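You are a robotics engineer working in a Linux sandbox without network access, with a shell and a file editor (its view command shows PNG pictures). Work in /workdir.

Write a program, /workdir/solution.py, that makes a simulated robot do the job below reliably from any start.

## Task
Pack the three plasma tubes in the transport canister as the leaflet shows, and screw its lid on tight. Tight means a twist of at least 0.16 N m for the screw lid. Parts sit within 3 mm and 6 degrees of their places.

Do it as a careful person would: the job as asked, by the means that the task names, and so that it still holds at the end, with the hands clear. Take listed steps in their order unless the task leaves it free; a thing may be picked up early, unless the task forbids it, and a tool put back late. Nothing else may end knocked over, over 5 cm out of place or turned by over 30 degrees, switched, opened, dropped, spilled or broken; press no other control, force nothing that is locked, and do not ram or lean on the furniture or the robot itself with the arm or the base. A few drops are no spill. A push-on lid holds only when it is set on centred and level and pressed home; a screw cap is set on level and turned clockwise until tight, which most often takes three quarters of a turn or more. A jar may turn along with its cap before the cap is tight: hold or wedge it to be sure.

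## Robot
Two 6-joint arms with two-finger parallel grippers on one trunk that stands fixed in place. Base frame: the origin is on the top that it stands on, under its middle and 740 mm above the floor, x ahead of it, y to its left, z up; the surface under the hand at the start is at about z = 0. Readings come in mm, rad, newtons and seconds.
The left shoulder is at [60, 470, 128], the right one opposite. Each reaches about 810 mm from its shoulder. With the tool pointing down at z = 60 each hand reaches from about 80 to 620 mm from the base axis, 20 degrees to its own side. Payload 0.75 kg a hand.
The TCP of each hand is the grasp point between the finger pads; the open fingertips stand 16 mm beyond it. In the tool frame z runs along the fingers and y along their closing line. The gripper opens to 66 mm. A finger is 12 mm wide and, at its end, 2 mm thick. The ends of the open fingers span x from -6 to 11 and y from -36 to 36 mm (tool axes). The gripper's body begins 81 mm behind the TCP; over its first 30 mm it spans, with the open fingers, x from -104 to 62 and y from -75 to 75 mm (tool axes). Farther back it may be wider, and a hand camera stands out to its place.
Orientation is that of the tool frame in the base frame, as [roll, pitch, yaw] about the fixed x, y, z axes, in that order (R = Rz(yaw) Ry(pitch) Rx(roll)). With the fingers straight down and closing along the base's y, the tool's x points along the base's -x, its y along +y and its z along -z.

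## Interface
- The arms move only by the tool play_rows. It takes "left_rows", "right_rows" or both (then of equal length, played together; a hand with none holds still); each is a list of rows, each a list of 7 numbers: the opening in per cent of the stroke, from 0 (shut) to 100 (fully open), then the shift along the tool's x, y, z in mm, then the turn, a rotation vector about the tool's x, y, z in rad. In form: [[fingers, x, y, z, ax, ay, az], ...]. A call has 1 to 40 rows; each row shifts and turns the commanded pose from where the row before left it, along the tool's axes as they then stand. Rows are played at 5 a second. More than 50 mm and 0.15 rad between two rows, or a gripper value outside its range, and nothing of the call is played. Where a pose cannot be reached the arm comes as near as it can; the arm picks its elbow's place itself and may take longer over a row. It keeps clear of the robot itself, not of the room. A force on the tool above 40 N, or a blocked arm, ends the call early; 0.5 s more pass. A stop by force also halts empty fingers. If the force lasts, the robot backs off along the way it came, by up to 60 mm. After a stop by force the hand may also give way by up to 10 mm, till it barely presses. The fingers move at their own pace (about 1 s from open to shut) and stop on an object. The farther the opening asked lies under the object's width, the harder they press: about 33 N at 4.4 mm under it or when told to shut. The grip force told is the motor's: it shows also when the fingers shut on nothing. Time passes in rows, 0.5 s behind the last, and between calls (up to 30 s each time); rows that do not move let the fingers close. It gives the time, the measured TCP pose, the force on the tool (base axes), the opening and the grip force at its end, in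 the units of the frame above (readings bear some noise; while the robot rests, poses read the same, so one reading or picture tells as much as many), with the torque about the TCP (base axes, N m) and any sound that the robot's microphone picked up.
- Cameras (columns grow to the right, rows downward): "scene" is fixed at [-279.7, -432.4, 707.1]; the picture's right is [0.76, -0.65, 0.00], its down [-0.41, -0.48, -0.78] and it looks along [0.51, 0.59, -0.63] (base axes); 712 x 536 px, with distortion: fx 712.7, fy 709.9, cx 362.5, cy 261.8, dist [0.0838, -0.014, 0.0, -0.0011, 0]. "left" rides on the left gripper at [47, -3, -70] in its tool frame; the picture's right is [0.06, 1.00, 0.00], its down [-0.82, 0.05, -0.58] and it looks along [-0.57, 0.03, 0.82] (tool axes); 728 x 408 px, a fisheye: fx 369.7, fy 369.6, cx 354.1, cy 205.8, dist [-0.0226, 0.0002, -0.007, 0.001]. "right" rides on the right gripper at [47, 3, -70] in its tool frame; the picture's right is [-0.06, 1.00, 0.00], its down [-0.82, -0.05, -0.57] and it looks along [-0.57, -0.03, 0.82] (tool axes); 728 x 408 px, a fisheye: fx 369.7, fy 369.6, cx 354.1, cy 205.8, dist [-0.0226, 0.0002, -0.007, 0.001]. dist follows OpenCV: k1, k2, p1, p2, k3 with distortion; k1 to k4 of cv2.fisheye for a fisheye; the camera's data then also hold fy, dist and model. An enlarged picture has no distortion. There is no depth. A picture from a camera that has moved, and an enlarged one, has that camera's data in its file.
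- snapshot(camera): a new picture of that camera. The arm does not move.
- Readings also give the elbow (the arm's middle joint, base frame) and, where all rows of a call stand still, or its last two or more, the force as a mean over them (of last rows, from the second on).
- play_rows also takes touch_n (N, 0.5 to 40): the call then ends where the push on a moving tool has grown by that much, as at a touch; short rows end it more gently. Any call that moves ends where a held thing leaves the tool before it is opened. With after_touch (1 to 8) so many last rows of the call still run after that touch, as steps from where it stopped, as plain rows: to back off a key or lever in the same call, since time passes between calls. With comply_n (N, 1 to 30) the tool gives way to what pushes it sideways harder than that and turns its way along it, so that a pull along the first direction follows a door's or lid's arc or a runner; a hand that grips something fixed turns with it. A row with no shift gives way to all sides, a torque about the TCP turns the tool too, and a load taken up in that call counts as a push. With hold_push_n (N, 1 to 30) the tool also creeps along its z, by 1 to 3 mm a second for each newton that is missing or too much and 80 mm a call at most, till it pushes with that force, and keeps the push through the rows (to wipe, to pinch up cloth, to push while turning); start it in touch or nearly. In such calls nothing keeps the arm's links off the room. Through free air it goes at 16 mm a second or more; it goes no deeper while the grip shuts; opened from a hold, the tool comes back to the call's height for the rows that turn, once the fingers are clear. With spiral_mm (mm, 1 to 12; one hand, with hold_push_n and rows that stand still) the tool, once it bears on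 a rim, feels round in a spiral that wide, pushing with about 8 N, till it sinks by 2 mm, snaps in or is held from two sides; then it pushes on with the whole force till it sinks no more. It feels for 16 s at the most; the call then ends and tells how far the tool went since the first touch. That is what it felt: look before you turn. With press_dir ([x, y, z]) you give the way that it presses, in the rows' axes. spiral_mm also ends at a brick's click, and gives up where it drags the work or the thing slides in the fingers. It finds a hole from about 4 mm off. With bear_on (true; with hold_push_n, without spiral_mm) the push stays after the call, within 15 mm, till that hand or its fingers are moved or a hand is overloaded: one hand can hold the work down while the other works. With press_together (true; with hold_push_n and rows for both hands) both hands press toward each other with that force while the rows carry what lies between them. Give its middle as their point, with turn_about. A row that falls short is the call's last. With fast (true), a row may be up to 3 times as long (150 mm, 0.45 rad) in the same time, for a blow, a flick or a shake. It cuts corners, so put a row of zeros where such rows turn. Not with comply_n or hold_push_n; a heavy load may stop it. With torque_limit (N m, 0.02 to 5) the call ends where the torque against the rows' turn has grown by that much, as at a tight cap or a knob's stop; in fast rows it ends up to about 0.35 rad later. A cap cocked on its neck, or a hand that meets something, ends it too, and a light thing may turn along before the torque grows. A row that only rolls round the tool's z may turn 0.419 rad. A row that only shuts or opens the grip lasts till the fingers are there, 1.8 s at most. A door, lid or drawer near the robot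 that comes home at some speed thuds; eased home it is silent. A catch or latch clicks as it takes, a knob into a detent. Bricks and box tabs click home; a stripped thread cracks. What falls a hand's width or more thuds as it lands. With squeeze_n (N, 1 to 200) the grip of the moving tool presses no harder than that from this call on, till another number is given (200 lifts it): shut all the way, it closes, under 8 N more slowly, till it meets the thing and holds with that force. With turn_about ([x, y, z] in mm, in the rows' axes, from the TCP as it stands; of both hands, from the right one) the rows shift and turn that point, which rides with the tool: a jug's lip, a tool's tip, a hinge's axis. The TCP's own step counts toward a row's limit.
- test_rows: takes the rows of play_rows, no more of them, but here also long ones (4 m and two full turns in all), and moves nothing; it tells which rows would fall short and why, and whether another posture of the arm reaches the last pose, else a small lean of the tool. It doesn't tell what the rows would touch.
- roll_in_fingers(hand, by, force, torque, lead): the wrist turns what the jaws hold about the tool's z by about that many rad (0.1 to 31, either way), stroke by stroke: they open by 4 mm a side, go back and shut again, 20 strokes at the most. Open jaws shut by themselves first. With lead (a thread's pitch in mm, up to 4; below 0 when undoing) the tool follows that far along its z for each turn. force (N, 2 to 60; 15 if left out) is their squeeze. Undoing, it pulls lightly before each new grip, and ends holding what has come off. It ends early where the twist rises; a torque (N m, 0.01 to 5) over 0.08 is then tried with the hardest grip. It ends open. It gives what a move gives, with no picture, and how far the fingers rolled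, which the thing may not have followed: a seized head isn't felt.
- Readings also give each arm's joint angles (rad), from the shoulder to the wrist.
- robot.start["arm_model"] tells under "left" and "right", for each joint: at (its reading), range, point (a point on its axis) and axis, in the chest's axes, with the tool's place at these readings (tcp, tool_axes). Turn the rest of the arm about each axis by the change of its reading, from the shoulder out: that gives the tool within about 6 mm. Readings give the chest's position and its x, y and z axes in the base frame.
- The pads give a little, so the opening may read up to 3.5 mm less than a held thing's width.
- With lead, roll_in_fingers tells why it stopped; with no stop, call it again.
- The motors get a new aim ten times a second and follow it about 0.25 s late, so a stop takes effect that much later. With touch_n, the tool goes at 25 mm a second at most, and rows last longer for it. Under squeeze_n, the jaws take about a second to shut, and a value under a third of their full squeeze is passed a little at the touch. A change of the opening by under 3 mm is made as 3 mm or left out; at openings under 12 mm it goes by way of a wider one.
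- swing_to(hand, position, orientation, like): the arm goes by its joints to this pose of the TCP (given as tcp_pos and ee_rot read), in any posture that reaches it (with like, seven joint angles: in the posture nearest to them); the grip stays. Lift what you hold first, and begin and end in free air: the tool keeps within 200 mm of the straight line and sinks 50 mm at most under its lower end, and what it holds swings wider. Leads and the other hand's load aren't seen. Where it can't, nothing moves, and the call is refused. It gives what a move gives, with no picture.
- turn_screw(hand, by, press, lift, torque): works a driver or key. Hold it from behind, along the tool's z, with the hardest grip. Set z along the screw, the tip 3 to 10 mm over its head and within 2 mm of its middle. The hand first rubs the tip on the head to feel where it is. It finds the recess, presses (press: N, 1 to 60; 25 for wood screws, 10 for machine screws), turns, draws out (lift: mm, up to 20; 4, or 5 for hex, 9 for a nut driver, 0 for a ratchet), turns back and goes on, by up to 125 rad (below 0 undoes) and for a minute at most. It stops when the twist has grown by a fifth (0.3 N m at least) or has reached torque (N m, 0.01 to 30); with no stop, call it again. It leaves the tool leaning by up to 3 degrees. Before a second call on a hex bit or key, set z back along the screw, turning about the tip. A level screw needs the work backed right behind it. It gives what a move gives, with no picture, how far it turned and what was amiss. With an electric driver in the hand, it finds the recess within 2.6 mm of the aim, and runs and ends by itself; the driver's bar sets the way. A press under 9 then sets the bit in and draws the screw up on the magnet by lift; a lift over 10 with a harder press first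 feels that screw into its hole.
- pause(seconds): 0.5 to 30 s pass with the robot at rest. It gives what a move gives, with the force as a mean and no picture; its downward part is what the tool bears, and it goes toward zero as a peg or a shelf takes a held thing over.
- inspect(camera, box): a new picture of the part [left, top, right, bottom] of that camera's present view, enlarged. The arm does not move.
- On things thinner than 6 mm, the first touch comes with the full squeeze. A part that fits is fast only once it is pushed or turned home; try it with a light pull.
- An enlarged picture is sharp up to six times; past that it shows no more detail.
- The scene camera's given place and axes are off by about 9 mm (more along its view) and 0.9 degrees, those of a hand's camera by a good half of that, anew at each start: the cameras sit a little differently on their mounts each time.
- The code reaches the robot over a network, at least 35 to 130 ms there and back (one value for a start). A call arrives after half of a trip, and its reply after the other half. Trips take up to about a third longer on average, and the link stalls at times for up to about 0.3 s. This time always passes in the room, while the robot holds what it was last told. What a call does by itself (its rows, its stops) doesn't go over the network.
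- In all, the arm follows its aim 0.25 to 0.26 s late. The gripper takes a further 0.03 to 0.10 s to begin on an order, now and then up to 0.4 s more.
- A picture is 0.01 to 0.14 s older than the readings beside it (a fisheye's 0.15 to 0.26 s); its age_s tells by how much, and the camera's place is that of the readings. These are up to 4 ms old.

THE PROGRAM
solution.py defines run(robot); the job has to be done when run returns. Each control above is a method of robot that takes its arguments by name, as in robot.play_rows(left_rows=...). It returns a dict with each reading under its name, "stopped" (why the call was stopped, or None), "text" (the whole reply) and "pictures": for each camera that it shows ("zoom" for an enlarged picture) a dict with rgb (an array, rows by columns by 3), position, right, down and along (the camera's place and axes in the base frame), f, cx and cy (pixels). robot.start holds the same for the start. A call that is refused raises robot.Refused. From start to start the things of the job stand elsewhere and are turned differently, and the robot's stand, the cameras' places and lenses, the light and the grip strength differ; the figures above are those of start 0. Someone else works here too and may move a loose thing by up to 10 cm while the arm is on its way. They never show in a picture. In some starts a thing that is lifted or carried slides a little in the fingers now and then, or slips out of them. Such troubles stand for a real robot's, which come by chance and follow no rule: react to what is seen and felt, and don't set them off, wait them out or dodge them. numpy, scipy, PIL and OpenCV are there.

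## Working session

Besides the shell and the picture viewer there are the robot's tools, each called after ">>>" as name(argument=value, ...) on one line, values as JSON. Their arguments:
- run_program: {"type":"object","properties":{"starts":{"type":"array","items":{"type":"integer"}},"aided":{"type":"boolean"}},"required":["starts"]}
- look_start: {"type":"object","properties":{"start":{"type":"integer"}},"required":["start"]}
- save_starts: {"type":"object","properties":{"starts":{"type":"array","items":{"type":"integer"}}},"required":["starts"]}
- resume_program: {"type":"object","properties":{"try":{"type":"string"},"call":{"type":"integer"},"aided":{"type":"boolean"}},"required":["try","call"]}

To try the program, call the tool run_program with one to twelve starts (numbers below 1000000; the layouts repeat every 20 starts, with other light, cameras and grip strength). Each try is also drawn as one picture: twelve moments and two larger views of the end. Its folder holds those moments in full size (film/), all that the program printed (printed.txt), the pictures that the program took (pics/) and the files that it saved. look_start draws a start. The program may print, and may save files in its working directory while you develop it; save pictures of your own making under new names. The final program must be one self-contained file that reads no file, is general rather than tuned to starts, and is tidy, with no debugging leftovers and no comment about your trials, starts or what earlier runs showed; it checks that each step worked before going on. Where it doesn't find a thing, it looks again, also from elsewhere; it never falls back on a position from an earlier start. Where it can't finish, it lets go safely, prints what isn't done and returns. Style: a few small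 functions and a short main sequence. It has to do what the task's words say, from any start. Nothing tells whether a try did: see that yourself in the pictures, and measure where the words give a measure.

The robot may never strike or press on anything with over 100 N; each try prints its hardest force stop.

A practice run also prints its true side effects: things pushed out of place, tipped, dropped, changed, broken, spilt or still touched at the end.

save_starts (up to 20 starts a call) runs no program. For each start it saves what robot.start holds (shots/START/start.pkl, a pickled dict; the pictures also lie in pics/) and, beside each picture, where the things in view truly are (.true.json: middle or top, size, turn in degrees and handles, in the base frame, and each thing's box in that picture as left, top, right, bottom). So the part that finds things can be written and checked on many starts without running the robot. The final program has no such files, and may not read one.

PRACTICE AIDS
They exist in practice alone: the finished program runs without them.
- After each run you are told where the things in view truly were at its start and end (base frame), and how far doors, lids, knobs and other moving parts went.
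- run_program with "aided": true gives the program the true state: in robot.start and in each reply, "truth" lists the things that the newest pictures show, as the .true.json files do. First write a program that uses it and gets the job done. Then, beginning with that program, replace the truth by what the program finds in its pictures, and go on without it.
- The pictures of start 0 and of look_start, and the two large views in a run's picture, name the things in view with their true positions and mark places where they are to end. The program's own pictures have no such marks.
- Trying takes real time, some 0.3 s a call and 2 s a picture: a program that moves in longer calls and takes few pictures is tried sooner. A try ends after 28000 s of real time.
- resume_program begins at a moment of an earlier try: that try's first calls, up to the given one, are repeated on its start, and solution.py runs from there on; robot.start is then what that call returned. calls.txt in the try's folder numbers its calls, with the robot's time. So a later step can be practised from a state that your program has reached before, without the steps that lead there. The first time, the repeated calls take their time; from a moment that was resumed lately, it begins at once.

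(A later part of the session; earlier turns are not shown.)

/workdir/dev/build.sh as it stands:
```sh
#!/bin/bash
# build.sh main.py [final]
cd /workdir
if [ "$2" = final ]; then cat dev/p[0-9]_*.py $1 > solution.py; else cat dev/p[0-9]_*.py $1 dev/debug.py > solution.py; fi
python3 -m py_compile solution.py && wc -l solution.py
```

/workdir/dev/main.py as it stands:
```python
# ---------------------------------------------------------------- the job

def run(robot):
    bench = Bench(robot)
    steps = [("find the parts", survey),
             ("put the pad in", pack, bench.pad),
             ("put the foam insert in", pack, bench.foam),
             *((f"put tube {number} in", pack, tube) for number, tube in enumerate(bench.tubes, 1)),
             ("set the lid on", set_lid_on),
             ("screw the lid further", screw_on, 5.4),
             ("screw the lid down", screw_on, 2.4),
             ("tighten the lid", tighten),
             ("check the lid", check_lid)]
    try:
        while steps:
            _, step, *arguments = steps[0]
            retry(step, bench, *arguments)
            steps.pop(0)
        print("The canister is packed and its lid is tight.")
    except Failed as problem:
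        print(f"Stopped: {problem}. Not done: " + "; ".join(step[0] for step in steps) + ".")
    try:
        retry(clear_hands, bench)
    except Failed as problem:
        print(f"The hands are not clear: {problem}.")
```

```bash
cd /workdir; dev/build.sh dev/main.py; cat dev/inject.py >> solution.py; echo "SALT=0; PARTS=['tube','tube','tube','foam insert','lid']; WHENS=['take','lift','mid','look','high']" >> solution.py; python3 -m py_compile solution.py; cat dev/debug.py; cat dev/show.sh
```

```text
1690 solution.py


# ---- development logging
import pickle, time
np.set_printoptions(precision=2, suppress=True, linewidth=200)
LOG, TEXT, STATE, MOVES = [], [], {'n': 0}, []
def say(*a):
    TEXT.append(f"[{STATE['n']} p{len(LOG)-1} t{STATE.get('t',0):.0f}] " + " ".join(f"{x:.2f}" if isinstance(x, (float, np.floating)) else str(x) for x in a))
_print = print
def print(*a):
    say('PRINT', *a); _print(*a)
class Spy:
    def __init__(s, robot):
        s._r, s.start, s.Refused = robot, robot.start, robot.Refused
        STATE['truth'] = robot.start.get('truth')
    def __getattr__(s, name):
        def call(**kw):
            STATE['n'] += 1
            r = getattr(s._r, name)(**kw)
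            if r.get('truth') and r.get('pictures'): STATE['truth'] = r['truth']
            if 'time_s' in r: STATE['read'] = {k: v for k, v in r.items() if k not in ('pictures', 'truth')}; STATE['t'] = r['time_s']
            if 'out of reach' in r['text']: say('SHORT', [l[:230] for l in r['text'].split('\n') if 'out of reach' in l])
            if r.get('stopped'): say('STOPPED', name, r['stopped'][:200])
            snd = [l[:160] for l in r['text'].split('\n') if l.strip() and not l.startswith(('left', 'right', 'time_s', 'chest', 'stop')) and name not in ('inspect', 'snapshot')]
            if snd and name != 'swing_to': say('TEXT', snd)
            if name in ('inspect', 'snapshot'):
                p = dict(list(r['pictures'].values())[0]); p['jpg'] = cv2.imencode('.jpg', p.pop('rgb')[:, :, ::-1], [1, 95, cv2.IMWRITE_JPEG_SAMPLING_FACTOR, cv2.IMWRITE_JPEG_SAMPLING_FACTOR_444])[1].tobytes()
                LOG.append(dict(n=STATE['n'], cam=kw['camera'], pic=p, truth=r.get('truth'), read=STATE.get('read'), fits=[], step=STATE.get('step')))
            return r
        return call
def fp(T): return 'None' if T is None else f"{np.round(T[:3,3],1)} ax{np.round(T[:3,2],2)}"
def tru(name, near=None):
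    T = [t for t in STATE['truth'] or [] if name.split()[0] in t['name'] and 'board' not in t['name'] and 'leaflet' not in t['name']]
    if near is not None: T.sort(key=lambda t: np.linalg.norm(np.array(t['centre'][:2]) - near[:2]))
    return f"T{T[0]['centre']} t{T[0]['tilt']} y{T[0]['yaw']}" if T else ''
def wrap(owner, name, after=None, before=None):
    old = getattr(owner, name) if owner else globals()[name]
    def new(*a, **k):
        if before: before(*a, **k)
        r = old(*a, **k)
        if after: after(r, *a, **k)
        return r
    setattr(owner, name, new) if owner else globals().__setitem__(name, new)
def _looked(v, self, *a):
    v.entry = LOG[-1]; v.entry['view'] = dict(eye=v.eye, axes=v.axes)
    LOG[-1].update(tool=self.pose(), mount=self.mount.copy(), gap=self.gap, q=self.q.copy(), offsets=self.offsets.copy(), args=a)
wrap(Arm, 'look', _looked)
def _fitted(r, view, model, *a, **k):
    e = getattr(view, 'entry', LOG[-1])
    e['fits'].append((view.project(apply(r.pose, model(apply(inv(r.pose), view.eye)).points)).astype(np.float32), r.share))
    e['hidden'] = np.packbits(view.hidden[::4, ::4]); STATE['fit'] = r
wrap(None, 'fit', _fitted)
def _rwu(r, view, part, found):
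    getattr(view, 'entry', LOG[-1])['fits'].append((view.project(apply(r.pose, part.edges(apply(inv(r.pose), view.eye)).points)).astype(np.float32), r.share))
    say('  see', part.name, fp(r.pose), r.share, r.visible, 'FLIP' * int(r.pose[:3, 2] @ found.pose[:3, 2] < 0), tru(part.name, r.pose[:3, 3]))
wrap(None, 'right_way_up', _rwu)
wrap(Arm, 'find_mount', lambda r, a: say('mount', a.name, STATE['fit'].share))
wrap(None, 'calibrate', lambda r, b, a: say('calib', a.name, a.offsets / DEG, b.canister.place))
wrap(None, 'check_load', lambda r, a: say('  load', fp(a.held), STATE['fit'].share, STATE['fit'].visible, 'gap', a.gap))
wrap(None, 'close_on', lambda r, b, a, t, h, p: say('  gripped', a.name, t.part.name, 'gap', a.gap, 'cost', p.cost, 'bend', p.bend, 'off', (inv(t.pose) @ a.pose() @ h)[:3, 3], 'q', a.q))
wrap(None, 'lower', lambda r, a, g: say('  lowered', (a.pose() - g)[:3, 3], STATE['read'][a.name + '_ft_force']), lambda a, g: say('  hover', (a.pose() - g)[:3, 3]))
wrap(None, 'excess', lambda r, b, t: say('  excess', t.part.name, r, tru(t.part.name, inside(b, t, 50))))
wrap(None, 'see_holes', lambda r, b, a: say('  holes', np.degrees(np.arctan2(b.holes[1, 0], b.holes[0, 0]))))
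wrap(None, 'stand', lambda r, a: say('  stood'))
wrap(None, 'pry', lambda r, a: say('  pried'))
wrap(None, 'plan_tightening', lambda r, *a: say('  tightening', r[0].name, r[1].cost, r[1].bend, r[3].cost, r[4] - r[0].heading(a[0].lid.place)))
wrap(None, 'twist_tight', lambda r, a: say('  twist', r, STATE.pop('tz')))
wrap(Arm, 'roll_to', lambda r, a, j: STATE.setdefault('tz', []).append(a.torque))
def _step(step, *a, **k):
    STATE['step'] = step.__name__; say('STEP', *(x.part.name for x in a if isinstance(x, Thing)), *[n for n, f in globals().items() if f is step][:1])
wrap(None, 'retry', None, _step)
def _played(r, self, rows, **k):
    n = self.name; R = STATE['read']
    MOVES.append(dict(n=STATE['n'], arm=n, aim=self.aim.copy(), q=self.q.copy(), at=self.pose()[:3, 3], F=R[n+'_ft_force'], T=R[n+'_wrist_torque'], gap=self.gap))
wrap(Arm, 'play', _played)
_run = run
def run(robot):
    t0 = time.time()
    try:
        _run(Spy(robot))
    except Exception:
        import traceback; say(traceback.format_exc()); _print('CRASH', traceback.format_exc()[-400:])
    say('END real', time.time() - t0)
    pickle.dump(LOG, open('log.pkl', 'wb')); pickle.dump(MOVES, open('moves.pkl', 'wb')); open('say.txt', 'w').write("\n".join(TEXT) + "\n")
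wrap(None, 'agree', lambda r, b, p: say('agree', p[0] - p[1], b.left.offsets[0] / DEG, b.right.offsets[0] / DEG))
#!/bin/bash
# show.sh RUN [from-pattern]: the log without the calibration views
awk -v p="${2:-calib left}" '$0~p{f=1} f' /workdir/runs/$1/say.txt | cut -c1-${3:-170}
```

>>> run_program(starts=[1,3,8,10,14,16,18,19,20,22,24,25], aided=true)

```text
start 1: the program ran to its end; ended at 735 s after 357 calls; force stops 0; side effects: none; picture: runs/041_start1/film.png
truly, at the start (base frame, mm): transport canister middle [171.0, -18.0, 31.0], turned -104.0 degrees; absorbent pad middle [112.0, 268.0, 18.0], turned -95.0 degrees; foam insert middle [234.0, 326.0, 25.0], turned 176.0 degrees; plasma tube middle [105.0, 199.0, 51.0], turned -95.0 degrees; plasma tube middle [145.0, 195.0, 51.0], turned -95.0 degrees; plasma tube middle [185.0, 192.0, 51.0], turned -95.0 degrees; screw lid middle [130.0, -248.0, 41.0], turned -73.0 degrees; canister leaflet middle [383.0, 17.0, 133.0], turned -93.0 degrees; lid board middle [126.0, -206.0, 7.0], turned -117.0 degrees; tube board middle [144.0, 235.0, 19.0], turned -95.0 degrees
truly, at the end (base frame, mm): transport canister middle [170.0, -17.0, 31.0], turned -157.0 degrees; foam insert middle [170.0, -17.0, 45.0], turned 91.0 degrees; plasma tube middle [164.0, -27.0, 61.0], turned -144.0 degrees; screw lid middle [170.0, -17.0, 80.0], turned 55.0 degrees; tube board middle [144.0, 235.0, 19.0], turned -95.0 degrees; lid board middle [126.0, -206.0, 7.0], turned -117.0 degrees; canister leaflet middle [383.0, 17.0, 133.0], turned -93.0 degrees
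inject tube 1 look
the tube has left the fingers; trying again
The canister is packed and its lid is tight.

start 3: the program ran to its end; ended at 785 s after 385 calls; force stops 0; side effects: none; picture: runs/041_start3/film.png
truly, at the start (base frame, mm): transport canister middle [117.0, -16.0, 31.0], turned -97.0 degrees; absorbent pad middle [20.0, 264.0, 18.0], turned 94.0 degrees; foam insert middle [203.0, 276.0, 30.0], turned 45.0 degrees; plasma tube middle [63.0, 170.0, 51.0], turned -90.0 degrees; plasma tube middle [103.0, 170.0, 51.0], turned -90.0 degrees; plasma tube middle [143.0, 170.0, 51.0], turned -90.0 degrees; screw lid middle [160.0, -145.0, 38.0], turned -35.0 degrees; tube board middle [98.0, 210.0, 19.0], turned -90.0 degrees; canister leaflet middle [399.0, 15.0, 133.0], turned -106.0 degrees
truly, at the end (base frame, mm): transport canister middle [115.0, -16.0, 31.0], turned -150.0 degrees; absorbent pad middle [115.0, -16.0, 12.0], turned 55.0 degrees; foam insert middle [116.0, -16.0, 45.0], turned -89.0 degrees; plasma tube middle [104.0, -17.0, 61.0], turned -142.0 degrees; plasma tube middle [122.0, -26.0, 61.0], turned -141.0 degrees; plasma tube middle [122.0, -5.0, 61.0], turned -163.0 degrees; screw lid middle [115.0, -16.0, 80.0], turned -11.0 degrees; tube board middle [98.0, 210.0, 19.0], turned -90.0 degrees; lid board middle [108.0, -186.0, 7.0], turned -123.0 degrees
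inject lid 0 lift
the lid has left the fingers; trying again
The canister is packed and its lid is tight.

start 8: the program ran to its end; ended at 799 s after 395 calls; force stops 0; side effects: none; picture: runs/041_start8/film.png
truly, at the start (base frame, mm): transport canister middle [162.0, 31.0, 31.0], turned -67.0 degrees; absorbent pad middle [141.0, 259.0, 17.0], turned 109.0 degrees; foam insert middle [274.0, 290.0, 25.0], turned 178.0 degrees; plasma tube middle [64.0, 152.0, 51.0], turned -102.0 degrees; plasma tube middle [103.0, 144.0, 51.0], turned -102.0 degrees; plasma tube middle [142.0, 136.0, 51.0], turned -102.0 degrees; screw lid middle [167.0, -134.0, 30.0], turned 175.0 degrees; canister leaflet middle [452.0, -41.0, 133.0], turned -77.0 degrees; lid board middle [146.0, -223.0, 7.0], turned -95.0 degrees; tube board middle [106.0, 184.0, 19.0], turned -102.0 degrees
truly, at the end (base frame, mm): transport canister middle [160.0, 29.0, 31.0], turned -120.0 degrees; absorbent pad middle [161.0, 29.0, 12.0], turned -4.0 degrees; foam insert middle [160.0, 29.0, 45.0], turned 100.0 degrees; plasma tube middle [173.0, 32.0, 61.0], turned -137.0 degrees; screw lid middle [160.0, 29.0, 80.0], turned -123.0 degrees; lid board middle [146.0, -223.0, 7.0], turned -95.0 degrees; tube board middle [106.0, 184.0, 19.0], turned -102.0 degrees; canister leaflet middle [452.0, -41.0, 133.0], turned -77.0 degrees
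inject tube 0 lift
the tube has left the fingers; trying again
The canister is packed and its lid is tight.

start 10: the program ran to its end; ended at 781 s after 374 calls; force stops 0; side effects: none; picture: runs/041_start10/film.png
truly, at the start (base frame, mm): transport canister middle [184.0, 6.0, 31.0], turned -82.0 degrees; absorbent pad middle [77.0, 278.0, 18.0], turned 103.0 degrees; foam insert middle [258.0, 293.0, 25.0], turned 90.0 degrees; plasma tube middle [113.0, 170.0, 51.0], turned -90.0 degrees; plasma tube middle [153.0, 170.0, 51.0], turned -90.0 degrees; plasma tube middle [193.0, 170.0, 51.0], turned -90.0 degrees; screw lid middle [173.0, -202.0, 36.0], turned 42.0 degrees; canister leaflet middle [401.0, -25.0, 133.0], turned -96.0 degrees; lid board middle [98.0, -176.0, 7.0], turned -75.0 degrees; tube board middle [148.0, 210.0, 19.0], turned -90.0 degrees
truly, at the end (base frame, mm): transport canister middle [182.0, 0.0, 31.0], turned -135.0 degrees; foam insert middle [183.0, 0.0, 45.0], turned 50.0 degrees; plasma tube middle [185.0, 13.0, 61.0], turned -143.0 degrees; plasma tube middle [172.0, -4.0, 61.0], turned -161.0 degrees; screw lid middle [182.0, 0.0, 80.0], turned -120.0 degrees; tube board middle [148.0, 210.0, 19.0], turned -90.0 degrees; lid board middle [98.0, -176.0, 7.0], turned -75.0 degrees; canister leaflet middle [401.0, -25.0, 133.0], turned -96.0 degrees
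inject tube 0 take
the tube has left the fingers; trying again
the lid is not where it was; trying again
The canister is packed and its lid is tight.

start 14: the program ran to its end; ended at 767 s after 378 calls; force stops 0; side effects: none; picture: runs/041_start14/film.png
truly, at the start (base frame, mm): transport canister middle [146.0, 59.0, 31.0], turned -87.0 degrees; absorbent pad middle [33.0, 186.0, 17.0], turned 175.0 degrees; foam insert middle [168.0, 372.0, 25.0], turned -3.0 degrees; plasma tube middle [87.0, 193.0, 51.0], turned -84.0 degrees; plasma tube middle [127.0, 197.0, 51.0], turned -84.0 degrees; plasma tube middle [167.0, 201.0, 51.0], turned -84.0 degrees; screw lid middle [54.0, -89.0, 37.0], turned -166.0 degrees; tube board middle [118.0, 236.0, 19.0], turned -84.0 degrees
truly, at the end (base frame, mm): transport canister middle [141.0, 31.0, 31.0], turned -138.0 degrees; foam insert middle [141.0, 31.0, 45.0], turned -126.0 degrees; plasma tube middle [131.0, 38.0, 61.0], turned -132.0 degrees; plasma tube middle [140.0, 18.0, 61.0], turned -135.0 degrees; plasma tube middle [152.0, 36.0, 61.0], turned -134.0 degrees; screw lid middle [141.0, 31.0, 80.0], turned 35.0 degrees; tube board middle [118.0, 236.0, 19.0], turned -84.0 degrees; lid board middle [62.0, -157.0, 7.0], turned -125.0 degrees
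inject tube 2 high
the pad is not where it was; trying again
the left arm was stopped; trying again
the tube has left the fingers; looking for it in the canister
The canister is packed and its lid is tight.

start 16: the program ran to its end; ended at 776 s after 380 calls; force stops 0; side effects: none; picture: runs/041_start16/film.png
truly, at the start (base frame, mm): transport canister middle [140.0, 2.0, 31.0], turned -104.0 degrees; absorbent pad middle [85.0, 229.0, 18.0], turned -82.0 degrees; foam insert middle [269.0, 235.0, 25.0], turned -66.0 degrees; plasma tube middle [95.0, 160.0, 51.0], turned -82.0 degrees; plasma tube middle [135.0, 165.0, 51.0], turned -82.0 degrees; plasma tube middle [174.0, 171.0, 51.0], turned -82.0 degrees; screw lid middle [89.0, -220.0, 41.0], turned -30.0 degrees; canister leaflet middle [383.0, -36.0, 133.0], turned -96.0 degrees; tube board middle [124.0, 204.0, 19.0], turned -82.0 degrees; lid board middle [114.0, -198.0, 7.0], turned -76.0 degrees
truly, at the end (base frame, mm): transport canister middle [144.0, 3.0, 31.0], turned -157.0 degrees; absorbent pad middle [143.0, 2.0, 12.0], turned -122.0 degrees; foam insert middle [144.0, 3.0, 45.0], turned -143.0 degrees; plasma tube middle [139.0, -8.0, 61.0], turned -120.0 degrees; plasma tube middle [156.0, 5.0, 61.0], turned -133.0 degrees; plasma tube middle [137.0, 13.0, 61.0], turned -136.0 degrees; screw lid middle [144.0, 3.0, 80.0], turned 104.0 degrees; tube board middle [124.0, 204.0, 19.0], turned -82.0 degrees; lid board middle [122.0, -196.0, 7.0], turned -88.0 degrees; canister leaflet middle [383.0, -36.0, 133.0], turned -96.0 degrees
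inject foam insert 0 lift
the foam insert has left the fingers; trying again
the foam insert is not where it was; trying again
The canister is packed and its lid is tight.

start 18: the program ran to its end; ended at 865 s after 424 calls; force stops 0; side effects: none; picture: runs/041_start18/film.png
truly, at the start (base frame, mm): transport canister middle [146.0, 54.0, 31.0], turned -119.0 degrees; absorbent pad middle [106.0, 338.0, 17.0], turned -115.0 degrees; foam insert middle [208.0, 324.0, 30.0], turned -13.0 degrees; plasma tube middle [63.0, 220.0, 51.0], turned -90.0 degrees; plasma tube middle [103.0, 220.0, 51.0], turned -90.0 degrees; plasma tube middle [143.0, 220.0, 51.0], turned -90.0 degrees; screw lid middle [103.0, -133.0, 41.0], turned -116.0 degrees; tube board middle [98.0, 260.0, 19.0], turned -90.0 degrees
truly, at the end (base frame, mm): transport canister middle [130.0, 31.0, 31.0], turned -171.0 degrees; absorbent pad middle [129.0, 31.0, 12.0], turned -122.0 degrees; foam insert middle [130.0, 31.0, 45.0], turned -108.0 degrees; plasma tube middle [132.0, 19.0, 61.0], turned -118.0 degrees; screw lid middle [130.0, 31.0, 80.0], turned 14.0 degrees; tube board middle [98.0, 260.0, 19.0], turned -90.0 degrees; lid board middle [55.0, -128.0, 7.0], turned -94.0 degrees
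inject tube 1 take
the tube has left the fingers; trying again
The canister is packed and its lid is tight.

start 19: the program ran to its end; ended at 752 s after 377 calls; force stops 0; side effects: none; picture: runs/041_start19/film.png
truly, at the start (base frame, mm): transport canister middle [134.0, 26.0, 31.0], turned -62.0 degrees; absorbent pad middle [7.0, 259.0, 16.0], turned 173.0 degrees; foam insert middle [200.0, 306.0, 25.0], turned 158.0 degrees; plasma tube middle [63.0, 170.0, 51.0], turned -90.0 degrees; plasma tube middle [103.0, 170.0, 51.0], turned -90.0 degrees; plasma tube middle [143.0, 170.0, 51.0], turned -90.0 degrees; screw lid middle [49.0, -191.0, 35.0], turned -135.0 degrees; canister leaflet middle [370.0, 83.0, 133.0], turned -95.0 degrees
truly, at the end (base frame, mm): transport canister middle [136.0, 25.0, 31.0], turned -113.0 degrees; foam insert middle [136.0, 25.0, 45.0], turned 81.0 degrees; screw lid middle [136.0, 25.0, 80.0], turned -22.0 degrees; tube board middle [98.0, 210.0, 19.0], turned -90.0 degrees; lid board middle [127.0, -142.0, 7.0], turned -98.0 degrees; canister leaflet middle [370.0, 83.0, 133.0], turned -95.0 degrees
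inject foam insert 0 take
the foam insert has left the fingers; trying again
The canister is packed and its lid is tight.

start 20: the program ran to its end; ended at 1607 s after 664 calls; force stops 0; side effects: none; picture: runs/041_start20/film.png
truly, at the start (base frame, mm): transport canister middle [179.0, 17.0, 31.0], turned -112.0 degrees; absorbent pad middle [112.0, 249.0, 18.0], turned -91.0 degrees; foam insert middle [262.0, 267.0, 25.0], turned 132.0 degrees; plasma tube middle [110.0, 179.0, 51.0], turned -91.0 degrees; plasma tube middle [150.0, 178.0, 51.0], turned -91.0 degrees; plasma tube middle [190.0, 177.0, 51.0], turned -91.0 degrees; screw lid middle [245.0, -232.0, 30.0], turned 177.0 degrees; canister leaflet middle [429.0, -20.0, 133.0], turned -111.0 degrees; lid board middle [142.0, -187.0, 7.0], turned -99.0 degrees; tube board middle [146.0, 218.0, 19.0], turned -91.0 degrees
truly, at the end (base frame, mm): transport canister middle [224.0, -27.0, 31.0], turned -110.0 degrees; absorbent pad middle [225.0, -27.0, 12.0], turned -94.0 degrees; foam insert middle [218.0, -27.0, 80.0], turned 114.0 degrees; plasma tube middle [110.0, 179.0, 51.0], turned -91.0 degrees; plasma tube middle [150.0, 178.0, 51.0], turned -91.0 degrees; plasma tube middle [190.0, 177.0, 51.0], turned -91.0 degrees; screw lid middle [245.0, -232.0, 30.0], turned 177.0 degrees; tube board middle [146.0, 218.0, 19.0], turned -91.0 degrees; lid board middle [142.0, -187.0, 7.0], turned -99.0 degrees
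inject lid 0 high
the canister is not where it was; trying again
the foam insert is not in the canister; trying again
the canister is not where it was; trying again
not found: canister; trying again
not found: canister; trying again
not found: canister; trying again
not found: canister; trying again
not found: canister; trying again
Stopped: not found: canister. Not done: put the foam insert in; put tube 1 in; put tube 2 in; put tube 3 in; set the lid on; screw the lid further; screw the lid down; tighten the lid; check the lid.

start 22: the program ran to its end; ended at 737 s after 369 calls; force stops 0; side effects: none; picture: runs/041_start22/film.png
truly, at the start (base frame, mm): transport canister middle [101.0, -89.0, 31.0], turned -127.0 degrees; absorbent pad middle [43.0, 230.0, 18.0], turned 20.0 degrees; foam insert middle [175.0, 271.0, 30.0], turned -48.0 degrees; plasma tube middle [88.0, 132.0, 51.0], turned -87.0 degrees; plasma tube middle [128.0, 134.0, 51.0], turned -87.0 degrees; plasma tube middle [168.0, 136.0, 51.0], turned -87.0 degrees; screw lid middle [131.0, -206.0, 34.0], turned -111.0 degrees; canister leaflet middle [355.0, -152.0, 133.0], turned -84.0 degrees; tube board middle [121.0, 174.0, 19.0], turned -87.0 degrees; lid board middle [51.0, -278.0, 7.0], turned -78.0 degrees
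truly, at the end (base frame, mm): transport canister middle [101.0, -39.0, 31.0], turned -177.0 degrees; foam insert middle [101.0, -38.0, 45.0], turned -111.0 degrees; plasma tube middle [90.0, -34.0, 61.0], turned -154.0 degrees; screw lid middle [101.0, -39.0, 80.0], turned 39.0 degrees; lid board middle [51.0, -278.0, 7.0], turned -78.0 degrees; canister leaflet middle [355.0, -152.0, 133.0], turned -84.0 degrees; tube board middle [121.0, 174.0, 19.0], turned -87.0 degrees
inject tube 0 take
the tube has left the fingers; trying again
The canister is packed and its lid is tight.

start 24: the program ran to its end; ended at 953 s after 460 calls; force stops 0; side effects: none; picture: runs/041_start24/film.png
truly, at the start (base frame, mm): transport canister middle [138.0, 3.0, 31.0], turned -81.0 degrees; absorbent pad middle [25.0, 285.0, 15.0], turned -113.0 degrees; foam insert middle [229.0, 280.0, 25.0], turned -86.0 degrees; plasma tube middle [40.0, 155.0, 51.0], turned -98.0 degrees; plasma tube middle [80.0, 149.0, 51.0], turned -98.0 degrees; plasma tube middle [119.0, 143.0, 51.0], turned -98.0 degrees; screw lid middle [57.0, -234.0, 41.0], turned -101.0 degrees; canister leaflet middle [368.0, 79.0, 133.0], turned -90.0 degrees; lid board middle [51.0, -180.0, 7.0], turned -56.0 degrees; tube board middle [80.0, 189.0, 19.0], turned -98.0 degrees
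truly, at the end (base frame, mm): transport canister middle [140.0, 2.0, 31.0], turned -131.0 degrees; absorbent pad middle [139.0, 2.0, 12.0], turned 91.0 degrees; foam insert middle [140.0, 2.0, 45.0], turned -92.0 degrees; plasma tube middle [129.0, 3.0, 61.0], turned -149.0 degrees; plasma tube middle [146.0, -8.0, 61.0], turned -147.0 degrees; screw lid middle [140.0, 2.0, 80.0], turned 29.0 degrees; tube board middle [80.0, 189.0, 19.0], turned -98.0 degrees; lid board middle [51.0, -180.0, 7.0], turned -56.0 degrees; canister leaflet middle [368.0, 79.0, 133.0], turned -90.0 degrees
inject foam insert 0 high
the foam insert has left the fingers; looking for it in the canister
the foam insert is not in the canister; trying again
The canister is packed and its lid is tight.

start 25: the program ran to its end; ended at 895 s after 442 calls; force stops 0; side effects: none; picture: runs/041_start25/film.png
truly, at the start (base frame, mm): transport canister middle [112.0, -29.0, 31.0], turned -83.0 degrees; absorbent pad middle [55.0, 135.0, 15.0], turned 136.0 degrees; foam insert middle [173.0, 279.0, 25.0], turned 34.0 degrees; plasma tube middle [112.0, 108.0, 51.0], turned -96.0 degrees; plasma tube middle [151.0, 104.0, 51.0], turned -96.0 degrees; plasma tube middle [191.0, 100.0, 51.0], turned -96.0 degrees; screw lid middle [78.0, -293.0, 37.0], turned -110.0 degrees; canister leaflet middle [380.0, 60.0, 133.0], turned -91.0 degrees; tube board middle [151.0, 144.0, 19.0], turned -96.0 degrees; lid board middle [29.0, -246.0, 7.0], turned -81.0 degrees
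truly, at the end (base frame, mm): transport canister middle [104.0, -31.0, 31.0], turned -130.0 degrees; foam insert middle [103.0, -32.0, 45.0], turned 6.0 degrees; plasma tube middle [104.0, -44.0, 61.0], turned -147.0 degrees; screw lid middle [104.0, -31.0, 80.0], turned -41.0 degrees; lid board middle [29.0, -246.0, 7.0], turned -81.0 degrees; tube board middle [151.0, 144.0, 19.0], turned -96.0 degrees; canister leaflet middle [380.0, 60.0, 133.0], turned -91.0 degrees
inject tube 0 mid
the foam insert is not in the canister; trying again
the tube has left the fingers; trying again
The canister is packed and its lid is tight.
```

```bash
cd /workdir; dev/show.sh 041_start20 'STEP pad' 200 | head -120
```

```text
[93 p38 t206] STEP pad pack
[98 p39 t225]   see canister [231.5 -33.   28.6] ax[-0. -0.  1.] 0.96 1.00  T[230.0, -38.0, 31.0] t0 y-112.0
[102 p39 t232]   gripped left canister gap 51.70 cost 0.58 bend 1 off [-0.71 -0.85 -3.23] q [ 1.24  0.7   1.08  0.07  1.33 -1.91]
[105 p40 t236]   load [ 3.9  0.2 23.3] ax[-0.01 -0.   -1.  ] 0.61 0.73 gap 51.70
[111 p40 t247]   stood
[117 p41 t259]   see pad [108.9 253.2  16.5] ax[ 0.01 -0.    1.  ] 0.99 1.00  T[112.0, 249.0, 18.0] t0 y-91.0
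[123 p41 t271]   gripped left pad gap 42.80 cost 2.15 bend 1 off [-1.01  1.34 -0.16] q [ 1.34 -0.18  2.49  0.07  0.81 -0.27]
[128 p42 t282]   load [ 2.5  0.1 14.4] ax[ 0.06 -0.01 -1.  ] 0.76 0.79 gap 42.80
[129 p43 t282]   see canister [209.8 -18.1  28.7] ax[-0.01  0.    1.  ] 0.97 1.00  T[208.0, -23.0, 31.0] t0 y-113.0
[137 p43 t296]   hover [-0.24  0.34  6.57]
[138 p43 t298]   lowered [-0.41  1.03 -1.93] [1.3, -5.9, 5.2]
[144 p44 t306]   see canister [216.5 -18.4  28.8] ax[ 0. -0.  1.] 0.98 1.00  T[215.0, -23.0, 31.0] t0 y-109.0
[145 p45 t306]   excess pad -5.00 T[216.0, -23.0, 12.0] t0 y-93.0
[145 p45 t306] STEP foam insert pack
[149 p46 t315]   see foam insert [259.5 273.2  24.7] ax[ 0.01 -0.    1.  ] 0.95 1.00  T[262.0, 267.0, 25.0] t0 y132.0
[156 p46 t328]   gripped left foam insert gap 38.10 cost 1.48 bend 1 off [ 0.4   1.48 -2.11] q [ 0.77 -0.07  2.27  0.07  0.92 -2.42]
[161 p47 t338]   load [ 3.3  0.  27.7] ax[-0.02  0.   -1.  ] 1.00 0.78 gap 33.70
[162 p48 t338]   see canister [217.  -19.6  28.5] ax[-0.  0.  1.] 0.98 1.00  T[215.0, -23.0, 31.0] t0 y-109.0
[168 p48 t348]   hover [ 0.3  -0.13  9.23]
[170 p48 t352]   lowered [ 0.54 -0.75  2.64] [2.4, -14.3, 1.4]
[171 p48 t355]   hover [ 0.64 -0.63 26.71]
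[174 p48 t361]   lowered [ 0.21 -1.36  3.05] [0.3, -3.6, 9.0]
[180 p49 t373]   see canister [226.4 -20.3  32.9] ax[0.02 0.01 1.  ] 0.80 0.60  T[224.0, -27.0, 31.0] t0 y-110.0
[182 p51 t373]   holes 26.00
[185 p52 t383]   see canister [223.9 -30.6  33.7] ax[-0.01 -0.01  1.  ] 0.77 0.57  T[224.0, -27.0, 31.0] t0 y-110.0
[187 p54 t383]   holes -34.00
[190 p55 t394]   see canister [223.9 -21.9  31.1] ax[-0.01  0.01  1.  ] 0.77 0.61  T[224.0, -27.0, 31.0] t0 y-110.0
[192 p57 t394]   holes -80.00
[195 p58 t404]   see canister [223.8 -29.9  33.2] ax[-0.02 -0.01  1.  ] 0.80 0.59  T[224.0, -27.0, 31.0] t0 y-110.0
[197 p60 t404]   holes -98.00
[197 p60 t404]   excess foam insert 22.87 T[218.0, -27.0, 80.0] t20 y114.0
[197 p60 t404] PRINT the foam insert is not in the canister; trying again
[201 p61 t418]   see canister [243.4 -37.7  34.2] ax[-0.02 -0.06  1.  ] 0.21 1.00  T[224.0, -27.0, 31.0] t0 y-110.0
[201 p61 t418] PRINT the canister is not where it was; trying again
[207 p63 t436]   see canister [165.7 142.5  20.9] ax[-0.02  0.19  0.98] 0.35 1.00  T[224.0, -27.0, 31.0] t0 y-110.0
[211 p64 t444]   see canister [ 13.3 -25.   32.6] ax[-0.03 -0.07  1.  ] 0.43 0.97  T[224.0, -27.0, 31.0] t0 y-110.0
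[216 p66 t459]   see canister [224.  -21.6  31.4] ax[-0.02  0.01  1.  ] 0.53 1.00  T[224.0, -27.0, 31.0] t0 y-110.0
[218 p67 t462]   see canister [228.9 -72.8  23.6] ax[0.05 0.16 0.99] 0.29 1.00  T[224.0, -27.0, 31.0] t0 y-110.0
[223 p69 t478]   see canister [225.2 -31.   35.9] ax[ 0.01 -0.01  1.  ] 0.50 1.00  T[224.0, -27.0, 31.0] t0 y-110.0
[225 p70 t481]   see canister [ 34.5 -14.4  39.8] ax[-0.03 -0.03  1.  ] 0.45 1.00  T[224.0, -27.0, 31.0] t0 y-110.0
[227 p71 t485]   see canister [194.5 133.8  28.8] ax[0.15 0.11 0.98] 0.28 1.00  T[224.0, -27.0, 31.0] t0 y-110.0
[232 p73 t500]   see canister [341.8  64.5  29.5] ax[ 0.2  -0.01  0.98] 0.20 1.00  T[224.0, -27.0, 31.0] t0 y-110.0
[234 p74 t504]   see canister [21.9 28.8 33.5] ax[-0.03  0.04  1.  ] 0.45 1.00  T[224.0, -27.0, 31.0] t0 y-110.0
[236 p75 t507]   see canister [119.7 205.   25. ] ax[-0.15  0.16  0.98] 0.26 1.00  T[224.0, -27.0, 31.0] t0 y-110.0
[241 p77 t521]   see canister [236.1 -35.3  31.9] ax[ 0.11 -0.05  0.99] 0.32 1.00  T[224.0, -27.0, 31.0] t0 y-110.0
[243 p78 t524]   see canister [ 325.6 -239.1   26.9] ax[ 0.01 -0.11  0.99] 0.25 0.89  T[224.0, -27.0, 31.0] t0 y-110.0
[245 p79 t527]   see canister [ 307.9 -230.7   28.5] ax[ 0.11 -0.04  0.99] 0.30 0.89  T[224.0, -27.0, 31.0] t0 y-110.0
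[247 p80 t531]   see canister [211.3  14.8  23.6] ax[ 0.01 -0.    1.  ] 0.20 1.00  T[224.0, -27.0, 31.0] t0 y-110.0
[252 p82 t547]   see canister [224.3 -22.7  30.4] ax[-0.02  0.    1.  ] 0.56 1.00  T[224.0, -27.0, 31.0] t0 y-110.0
[254 p83 t553]   see canister [163.8 257.8   6.9] ax[ 0.15 -0.03  0.99] 0.34 1.00  T[224.0, -27.0, 31.0] t0 y-110.0
[256 p84 t559]   see canister [290.8 -21.1  27.9] ax[-0.06 -0.04  1.  ] 0.28 1.00  T[224.0, -27.0, 31.0] t0 y-110.0
[258 p85 t562]   see canister [224.9 -22.8  29.4] ax[-0.01  0.    1.  ] 0.57 1.00  T[224.0, -27.0, 31.0] t0 y-110.0
[263 p87 t577]   see canister [225.2 -29.9  31.4] ax[ 0.01 -0.    1.  ] 0.55 1.00  T[224.0, -27.0, 31.0] t0 y-110.0
[265 p88 t580]   see canister [ 79.  -33.6  28. ] ax[-0.1   0.19  0.98] 0.30 1.00  T[224.0, -27.0, 31.0] t0 y-110.0
[267 p89 t583]   see canister [225.  -29.8  31.4] ax[ 0.01 -0.01  1.  ] 0.55 1.00  T[224.0, -27.0, 31.0] t0 y-110.0
[272 p91 t599]   see canister [224.2 -24.6  27.7] ax[0.05 0.07 1.  ] 0.43 1.00  T[224.0, -27.0, 31.0] t0 y-110.0
[274 p92 t601]   see canister [226.  -22.4  29.3] ax[0.01 0.01 1.  ] 0.55 1.00  T[224.0, -27.0, 31.0] t0 y-110.0
[276 p93 t607]   see canister [142.1 216.6  39. ] ax[-0.19 -0.    0.98] 0.27 1.00  T[224.0, -27.0, 31.0] t0 y-110.0
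[278 p94 t611]   see canister [40.2  2.1 31.2] ax[-0.04  0.02  1.  ] 0.43 1.00  T[224.0, -27.0, 31.0] t0 y-110.0
[278 p94 t611] PRINT not found: canister; trying again
[284 p96 t631]   see canister [161.7 133.4  30.6] ax[0.01 0.3  0.95] 0.36 1.00  T[224.0, -27.0, 31.0] t0 y-110.0
[288 p97 t639]   see canister [ 14.5 -22.7  29.5] ax[-0.02 -0.06  1.  ] 0.45 1.00  T[224.0, -27.0, 31.0] t0 y-110.0
[293 p99 t654]   see canister [223.9 -21.9  30.5] ax[-0.01  0.01  1.  ] 0.55 1.00  T[224.0, -27.0, 31.0] t0 y-110.0
[295 p100 t658]   see canister [224.6 -60.1  29.8] ax[-0.    0.04  1.  ] 0.32 1.00  T[224.0, -27.0, 31.0] t0 y-110.0
[300 p102 t673]   see canister [225.4 -30.8  35.5] ax[ 0.01 -0.01  1.  ] 0.50 1.00  T[224.0, -27.0, 31.0] t0 y-110.0
[302 p103 t676]   see canister [225.3 -30.8  36. ] ax[ 0.01 -0.01  1.  ] 0.52 0.98  T[224.0, -27.0, 31.0] t0 y-110.0
[304 p104 t679]   see canister [ 33.1 -10.5  34.2] ax[-0.05  0.    1.  ] 0.42 1.00  T[224.0, -27.0, 31.0] t0 y-110.0
[309 p106 t696]   see canister [361.8  49.3  44.4] ax[0.07 0.03 1.  ] 0.26 1.00  T[224.0, -27.0, 31.0] t0 y-110.0
[311 p107 t700]   see canister [21.1 31.1 40.2] ax[0.01 0.08 1.  ] 0.49 1.00  T[224.0, -27.0, 31.0] t0 y-110.0
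[313 p108 t703]   see canister [129.6 203.5  30.7] ax[ 0.01 -0.05  1.  ] 0.28 1.00  T[224.0, -27.0, 31.0] t0 y-110.0
[318 p110 t717]   see canister [235.5 -35.4  32. ] ax[ 0.12 -0.06  0.99] 0.30 1.00  T[224.0, -27.0, 31.0] t0 y-110.0
[320 p111 t720]   see canister [ 352.7 -203.5   29. ] ax[0.05 0.07 1.  ] 0.19 1.00  T[224.0, -27.0, 31.0] t0 y-110.0
[322 p112 t723]   see canister [ 310.2 -221.6   31.4] ax[ 0.15 -0.07  0.99] 0.29 0.94  T[224.0, -27.0, 31.0] t0 y-110.0
[324 p113 t727]   see canister [203.1  17.4  29.7] ax[ 0.13 -0.04  0.99] 0.20 1.00  T[224.0, -27.0, 31.0] t0 y-110.0
[329 p115 t743]   see canister [224.8 -22.5  28.6] ax[-0.03  0.01  1.  ] 0.54 1.00  T[224.0, -27.0, 31.0] t0 y-110.0
[331 p116 t748]   see canister [149.9 256.4  20.1] ax[ 0.29 -0.03  0.96] 0.28 1.00  T[224.0, -27.0, 31.0] t0 y-110.0
[333 p117 t755]   see canister [290.2 -14.6  28.3] ax[0.01 0.04 1.  ] 0.25 1.00  T[224.0, -27.0, 31.0] t0 y-110.0
[335 p118 t757]   see canister [224.5 -22.6  30.3] ax[-0.02 -0.    1.  ] 0.53 1.00  T[224.0, -27.0, 31.0] t0 y-110.0
[340 p120 t773]   see canister [225.1 -30.   30.4] ax[ 0.01 -0.    1.  ] 0.54 1.00  T[224.0, -27.0, 31.0] t0 y-110.0
[342 p121 t776]   see canister [35.3  3.2 18.2] ax[ 0.17 -0.04  0.99] 0.41 1.00  T[224.0, -27.0, 31.0] t0 y-110.0
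[344 p122 t779]   see canister [225.  -29.7  31.5] ax[ 0.01 -0.01  1.  ] 0.56 1.00  T[224.0, -27.0, 31.0] t0 y-110.0
[349 p124 t794]   see canister [223.7 -25.2  26. ] ax[0.06 0.08 1.  ] 0.42 1.00  T[224.0, -27.0, 31.0] t0 y-110.0
[351 p125 t797]   see canister [225.7 -22.4  28.9] ax[0.01 0.01 1.  ] 0.52 1.00  T[224.0, -27.0, 31.0] t0 y-110.0
[353 p126 t802]   see canister [140.1 213.9  33.3] ax[-0.23 -0.11  0.97] 0.24 1.00  T[224.0, -27.0, 31.0] t0 y-110.0
[355 p127 t807]   see canister [36.5  5.4 22.6] ax[-0.04  0.14  0.99] 0.48 0.95  T[224.0, -27.0, 31.0] t0 y-110.0
[355 p127 t807] PRINT not found: canister; trying again
[361 p129 t830]   see canister [169.1 147.2  16.5] ax[0.02 0.17 0.99] 0.36 1.00  T[224.0, -27.0, 31.0] t0 y-110.0
[365 p130 t838]   see canister [ 10.3 -29.7  38.8] ax[-0.04 -0.06  1.  ] 0.46 0.96  T[224.0, -27.0, 31.0] t0 y-110.0
[370 p132 t853]   see canister [223.7 -21.   32.6] ax[-0.01  0.02  1.  ] 0.54 1.00  T[224.0, -27.0, 31.0] t0 y-110.0
[372 p133 t857]   see canister [223.1 -60.   30.3] ax[-0.    0.04  1.  ] 0.30 1.00  T[224.0, -27.0, 31.0] t0 y-110.0
[377 p135 t872]   see canister [225.2 -30.7  35.5] ax[ 0.01 -0.01  1.  ] 0.48 1.00  T[224.0, -27.0, 31.0] t0 y-110.0
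[379 p136 t874]   see canister [225.4 -30.6  35.6] ax[ 0.01 -0.01  1.  ] 0.52 0.97  T[224.0, -27.0, 31.0] t0 y-110.0
[381 p137 t878]   see canister [ 22.7 -28.6  41.3] ax[-0.03 -0.08  1.  ] 0.47 1.00  T[224.0, -27.0, 31.0] t0 y-110.0
[386 p139 t892]   see canister [348.1  63.7  25.3] ax[ 0.12 -0.06  0.99] 0.19 1.00  T[224.0, -27.0, 31.0] t0 y-110.0
[388 p140 t896]   see canister [133.4 202.5  18.4] ax[-0.01 -0.09  1.  ] 0.28 1.00  T[224.0, -27.0, 31.0] t0 y-110.0
[390 p141 t899]   see canister [22.3 24.7 30.9] ax[-0.02  0.06  1.  ] 0.41 1.00  T[224.0, -27.0, 31.0] t0 y-110.0
[395 p143 t914]   see canister [225.2 -30.4  25.9] ax[-0.02 -0.03  1.  ] 0.35 1.00  T[224.0, -27.0, 31.0] t0 y-110.0
[397 p144 t917]   see canister [ 329.4 -235.8   30.7] ax[0.02 0.05 1.  ] 0.27 1.00  T[224.0, -27.0, 31.0] t0 y-110.0
[399 p145 t921]   see canister [204.2  15.6  30.1] ax[0.01 0.04 1.  ] 0.23 1.00  T[224.0, -27.0, 31.0] t0 y-110.0
[401 p146 t924]   see canister [205.1  19.4  35. ] ax[-0.02 -0.03  1.  ] 0.13 1.00  T[224.0, -27.0, 31.0] t0 y-110.0
[406 p148 t939]   see canister [223.3 -22.3  32.1] ax[-0.02  0.01  1.  ] 0.59 1.00  T[224.0, -27.0, 31.0] t0 y-110.0
[408 p149 t945]   see canister [139.6 266.9  37.7] ax[ 0.3  -0.1   0.95] 0.34 1.00  T[224.0, -27.0, 31.0] t0 y-110.0
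[410 p150 t951]   see canister [288.9 -14.9  34.2] ax[-0.07  0.03  1.  ] 0.29 1.00  T[224.0, -27.0, 31.0] t0 y-110.0
[412 p151 t958]   see canister [191.6 251.5  25.1] ax[ 0.01 -0.01  1.  ] 0.27 1.00  T[224.0, -27.0, 31.0] t0 y-110.0
[417 p153 t971]   see canister [225.3 -30.1  30.8] ax[ 0.01 -0.    1.  ] 0.52 1.00  T[224.0, -27.0, 31.0] t0 y-110.0
[419 p154 t974]   see canister [ 78.9 -40.3  30.3] ax[-0.09  0.29  0.95] 0.29 1.00  T[224.0, -27.0, 31.0] t0 y-110.0
[421 p155 t977]   see canister [225.2 -29.9  31.8] ax[ 0.01 -0.    1.  ] 0.56 1.00  T[224.0, -27.0, 31.0] t0 y-110.0
[426 p157 t992]   see canister [222.7 -24.6  28.8] ax[0.1  0.07 0.99] 0.39 1.00  T[224.0, -27.0, 31.0] t0 y-110.0
[428 p158 t995]   see canister [226.1 -22.3  29.9] ax[0.01 0.01 1.  ] 0.54 1.00  T[224.0, -27.0, 31.0] t0 y-110.0
[430 p159 t1001]   see canister [140.7 212.7  28.2] ax[-0.31 -0.24  0.92] 0.28 1.00  T[224.0, -27.0, 31.0] t0 y-110.0
[432 p160 t1005]   see canister [56.7 25.9 31.8] ax[ 0.1  -0.18  0.98] 0.38 1.00  T[224.0, -27.0, 31.0] t0 y-110.0
[432 p160 t1005] PRINT not found: canister; trying again
[437 p162 t1023]   see canister [163.5 138.1  27.1] ax[0.03 0.28 0.96] 0.35 1.00  T[224.0, -27.0, 31.0] t0 y-110.0
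[441 p163 t1032]   see canister [  9.5 -31.5  39. ] ax[-0.   -0.02  1.  ] 0.46 0.92  T[224.0, -27.0, 31.0] t0 y-110.0
[446 p165 t1046]   see canister [224.1 -21.8  31. ] ax[-0.01  0.01  1.  ] 0.53 1.00  T[224.0, -27.0, 31.0] t0 y-110.0
[448 p166 t1050]   see canister [224.2 -60.   31.3] ax[0.03 0.03 1.  ] 0.30 1.00  T[224.0, -27.0, 31.0] t0 y-110.0
[453 p168 t1065]   see canister [225.3 -30.8  35.2] ax[ 0.01 -0.01  1.  ] 0.50 1.00  T[224.0, -27.0, 31.0] t0 y-110.0
[455 p169 t1068]   see canister [ 22.8 -24.7  38.6] ax[-0.03 -0.14  0.99] 0.43 1.00  T[224.0, -27.0, 31.0] t0 y-110.0
[457 p170 t1073]   see canister [180.4 134.7  30.5] ax[0.07 0.05 1.  ] 0.27 1.00  T[224.0, -27.0, 31.0] t0 y-110.0
[462 p172 t1087]   see canister [341.3  62.9  29.4] ax[0.21 0.   0.98] 0.19 1.00  T[224.0, -27.0, 31.0] t0 y-110.0
```

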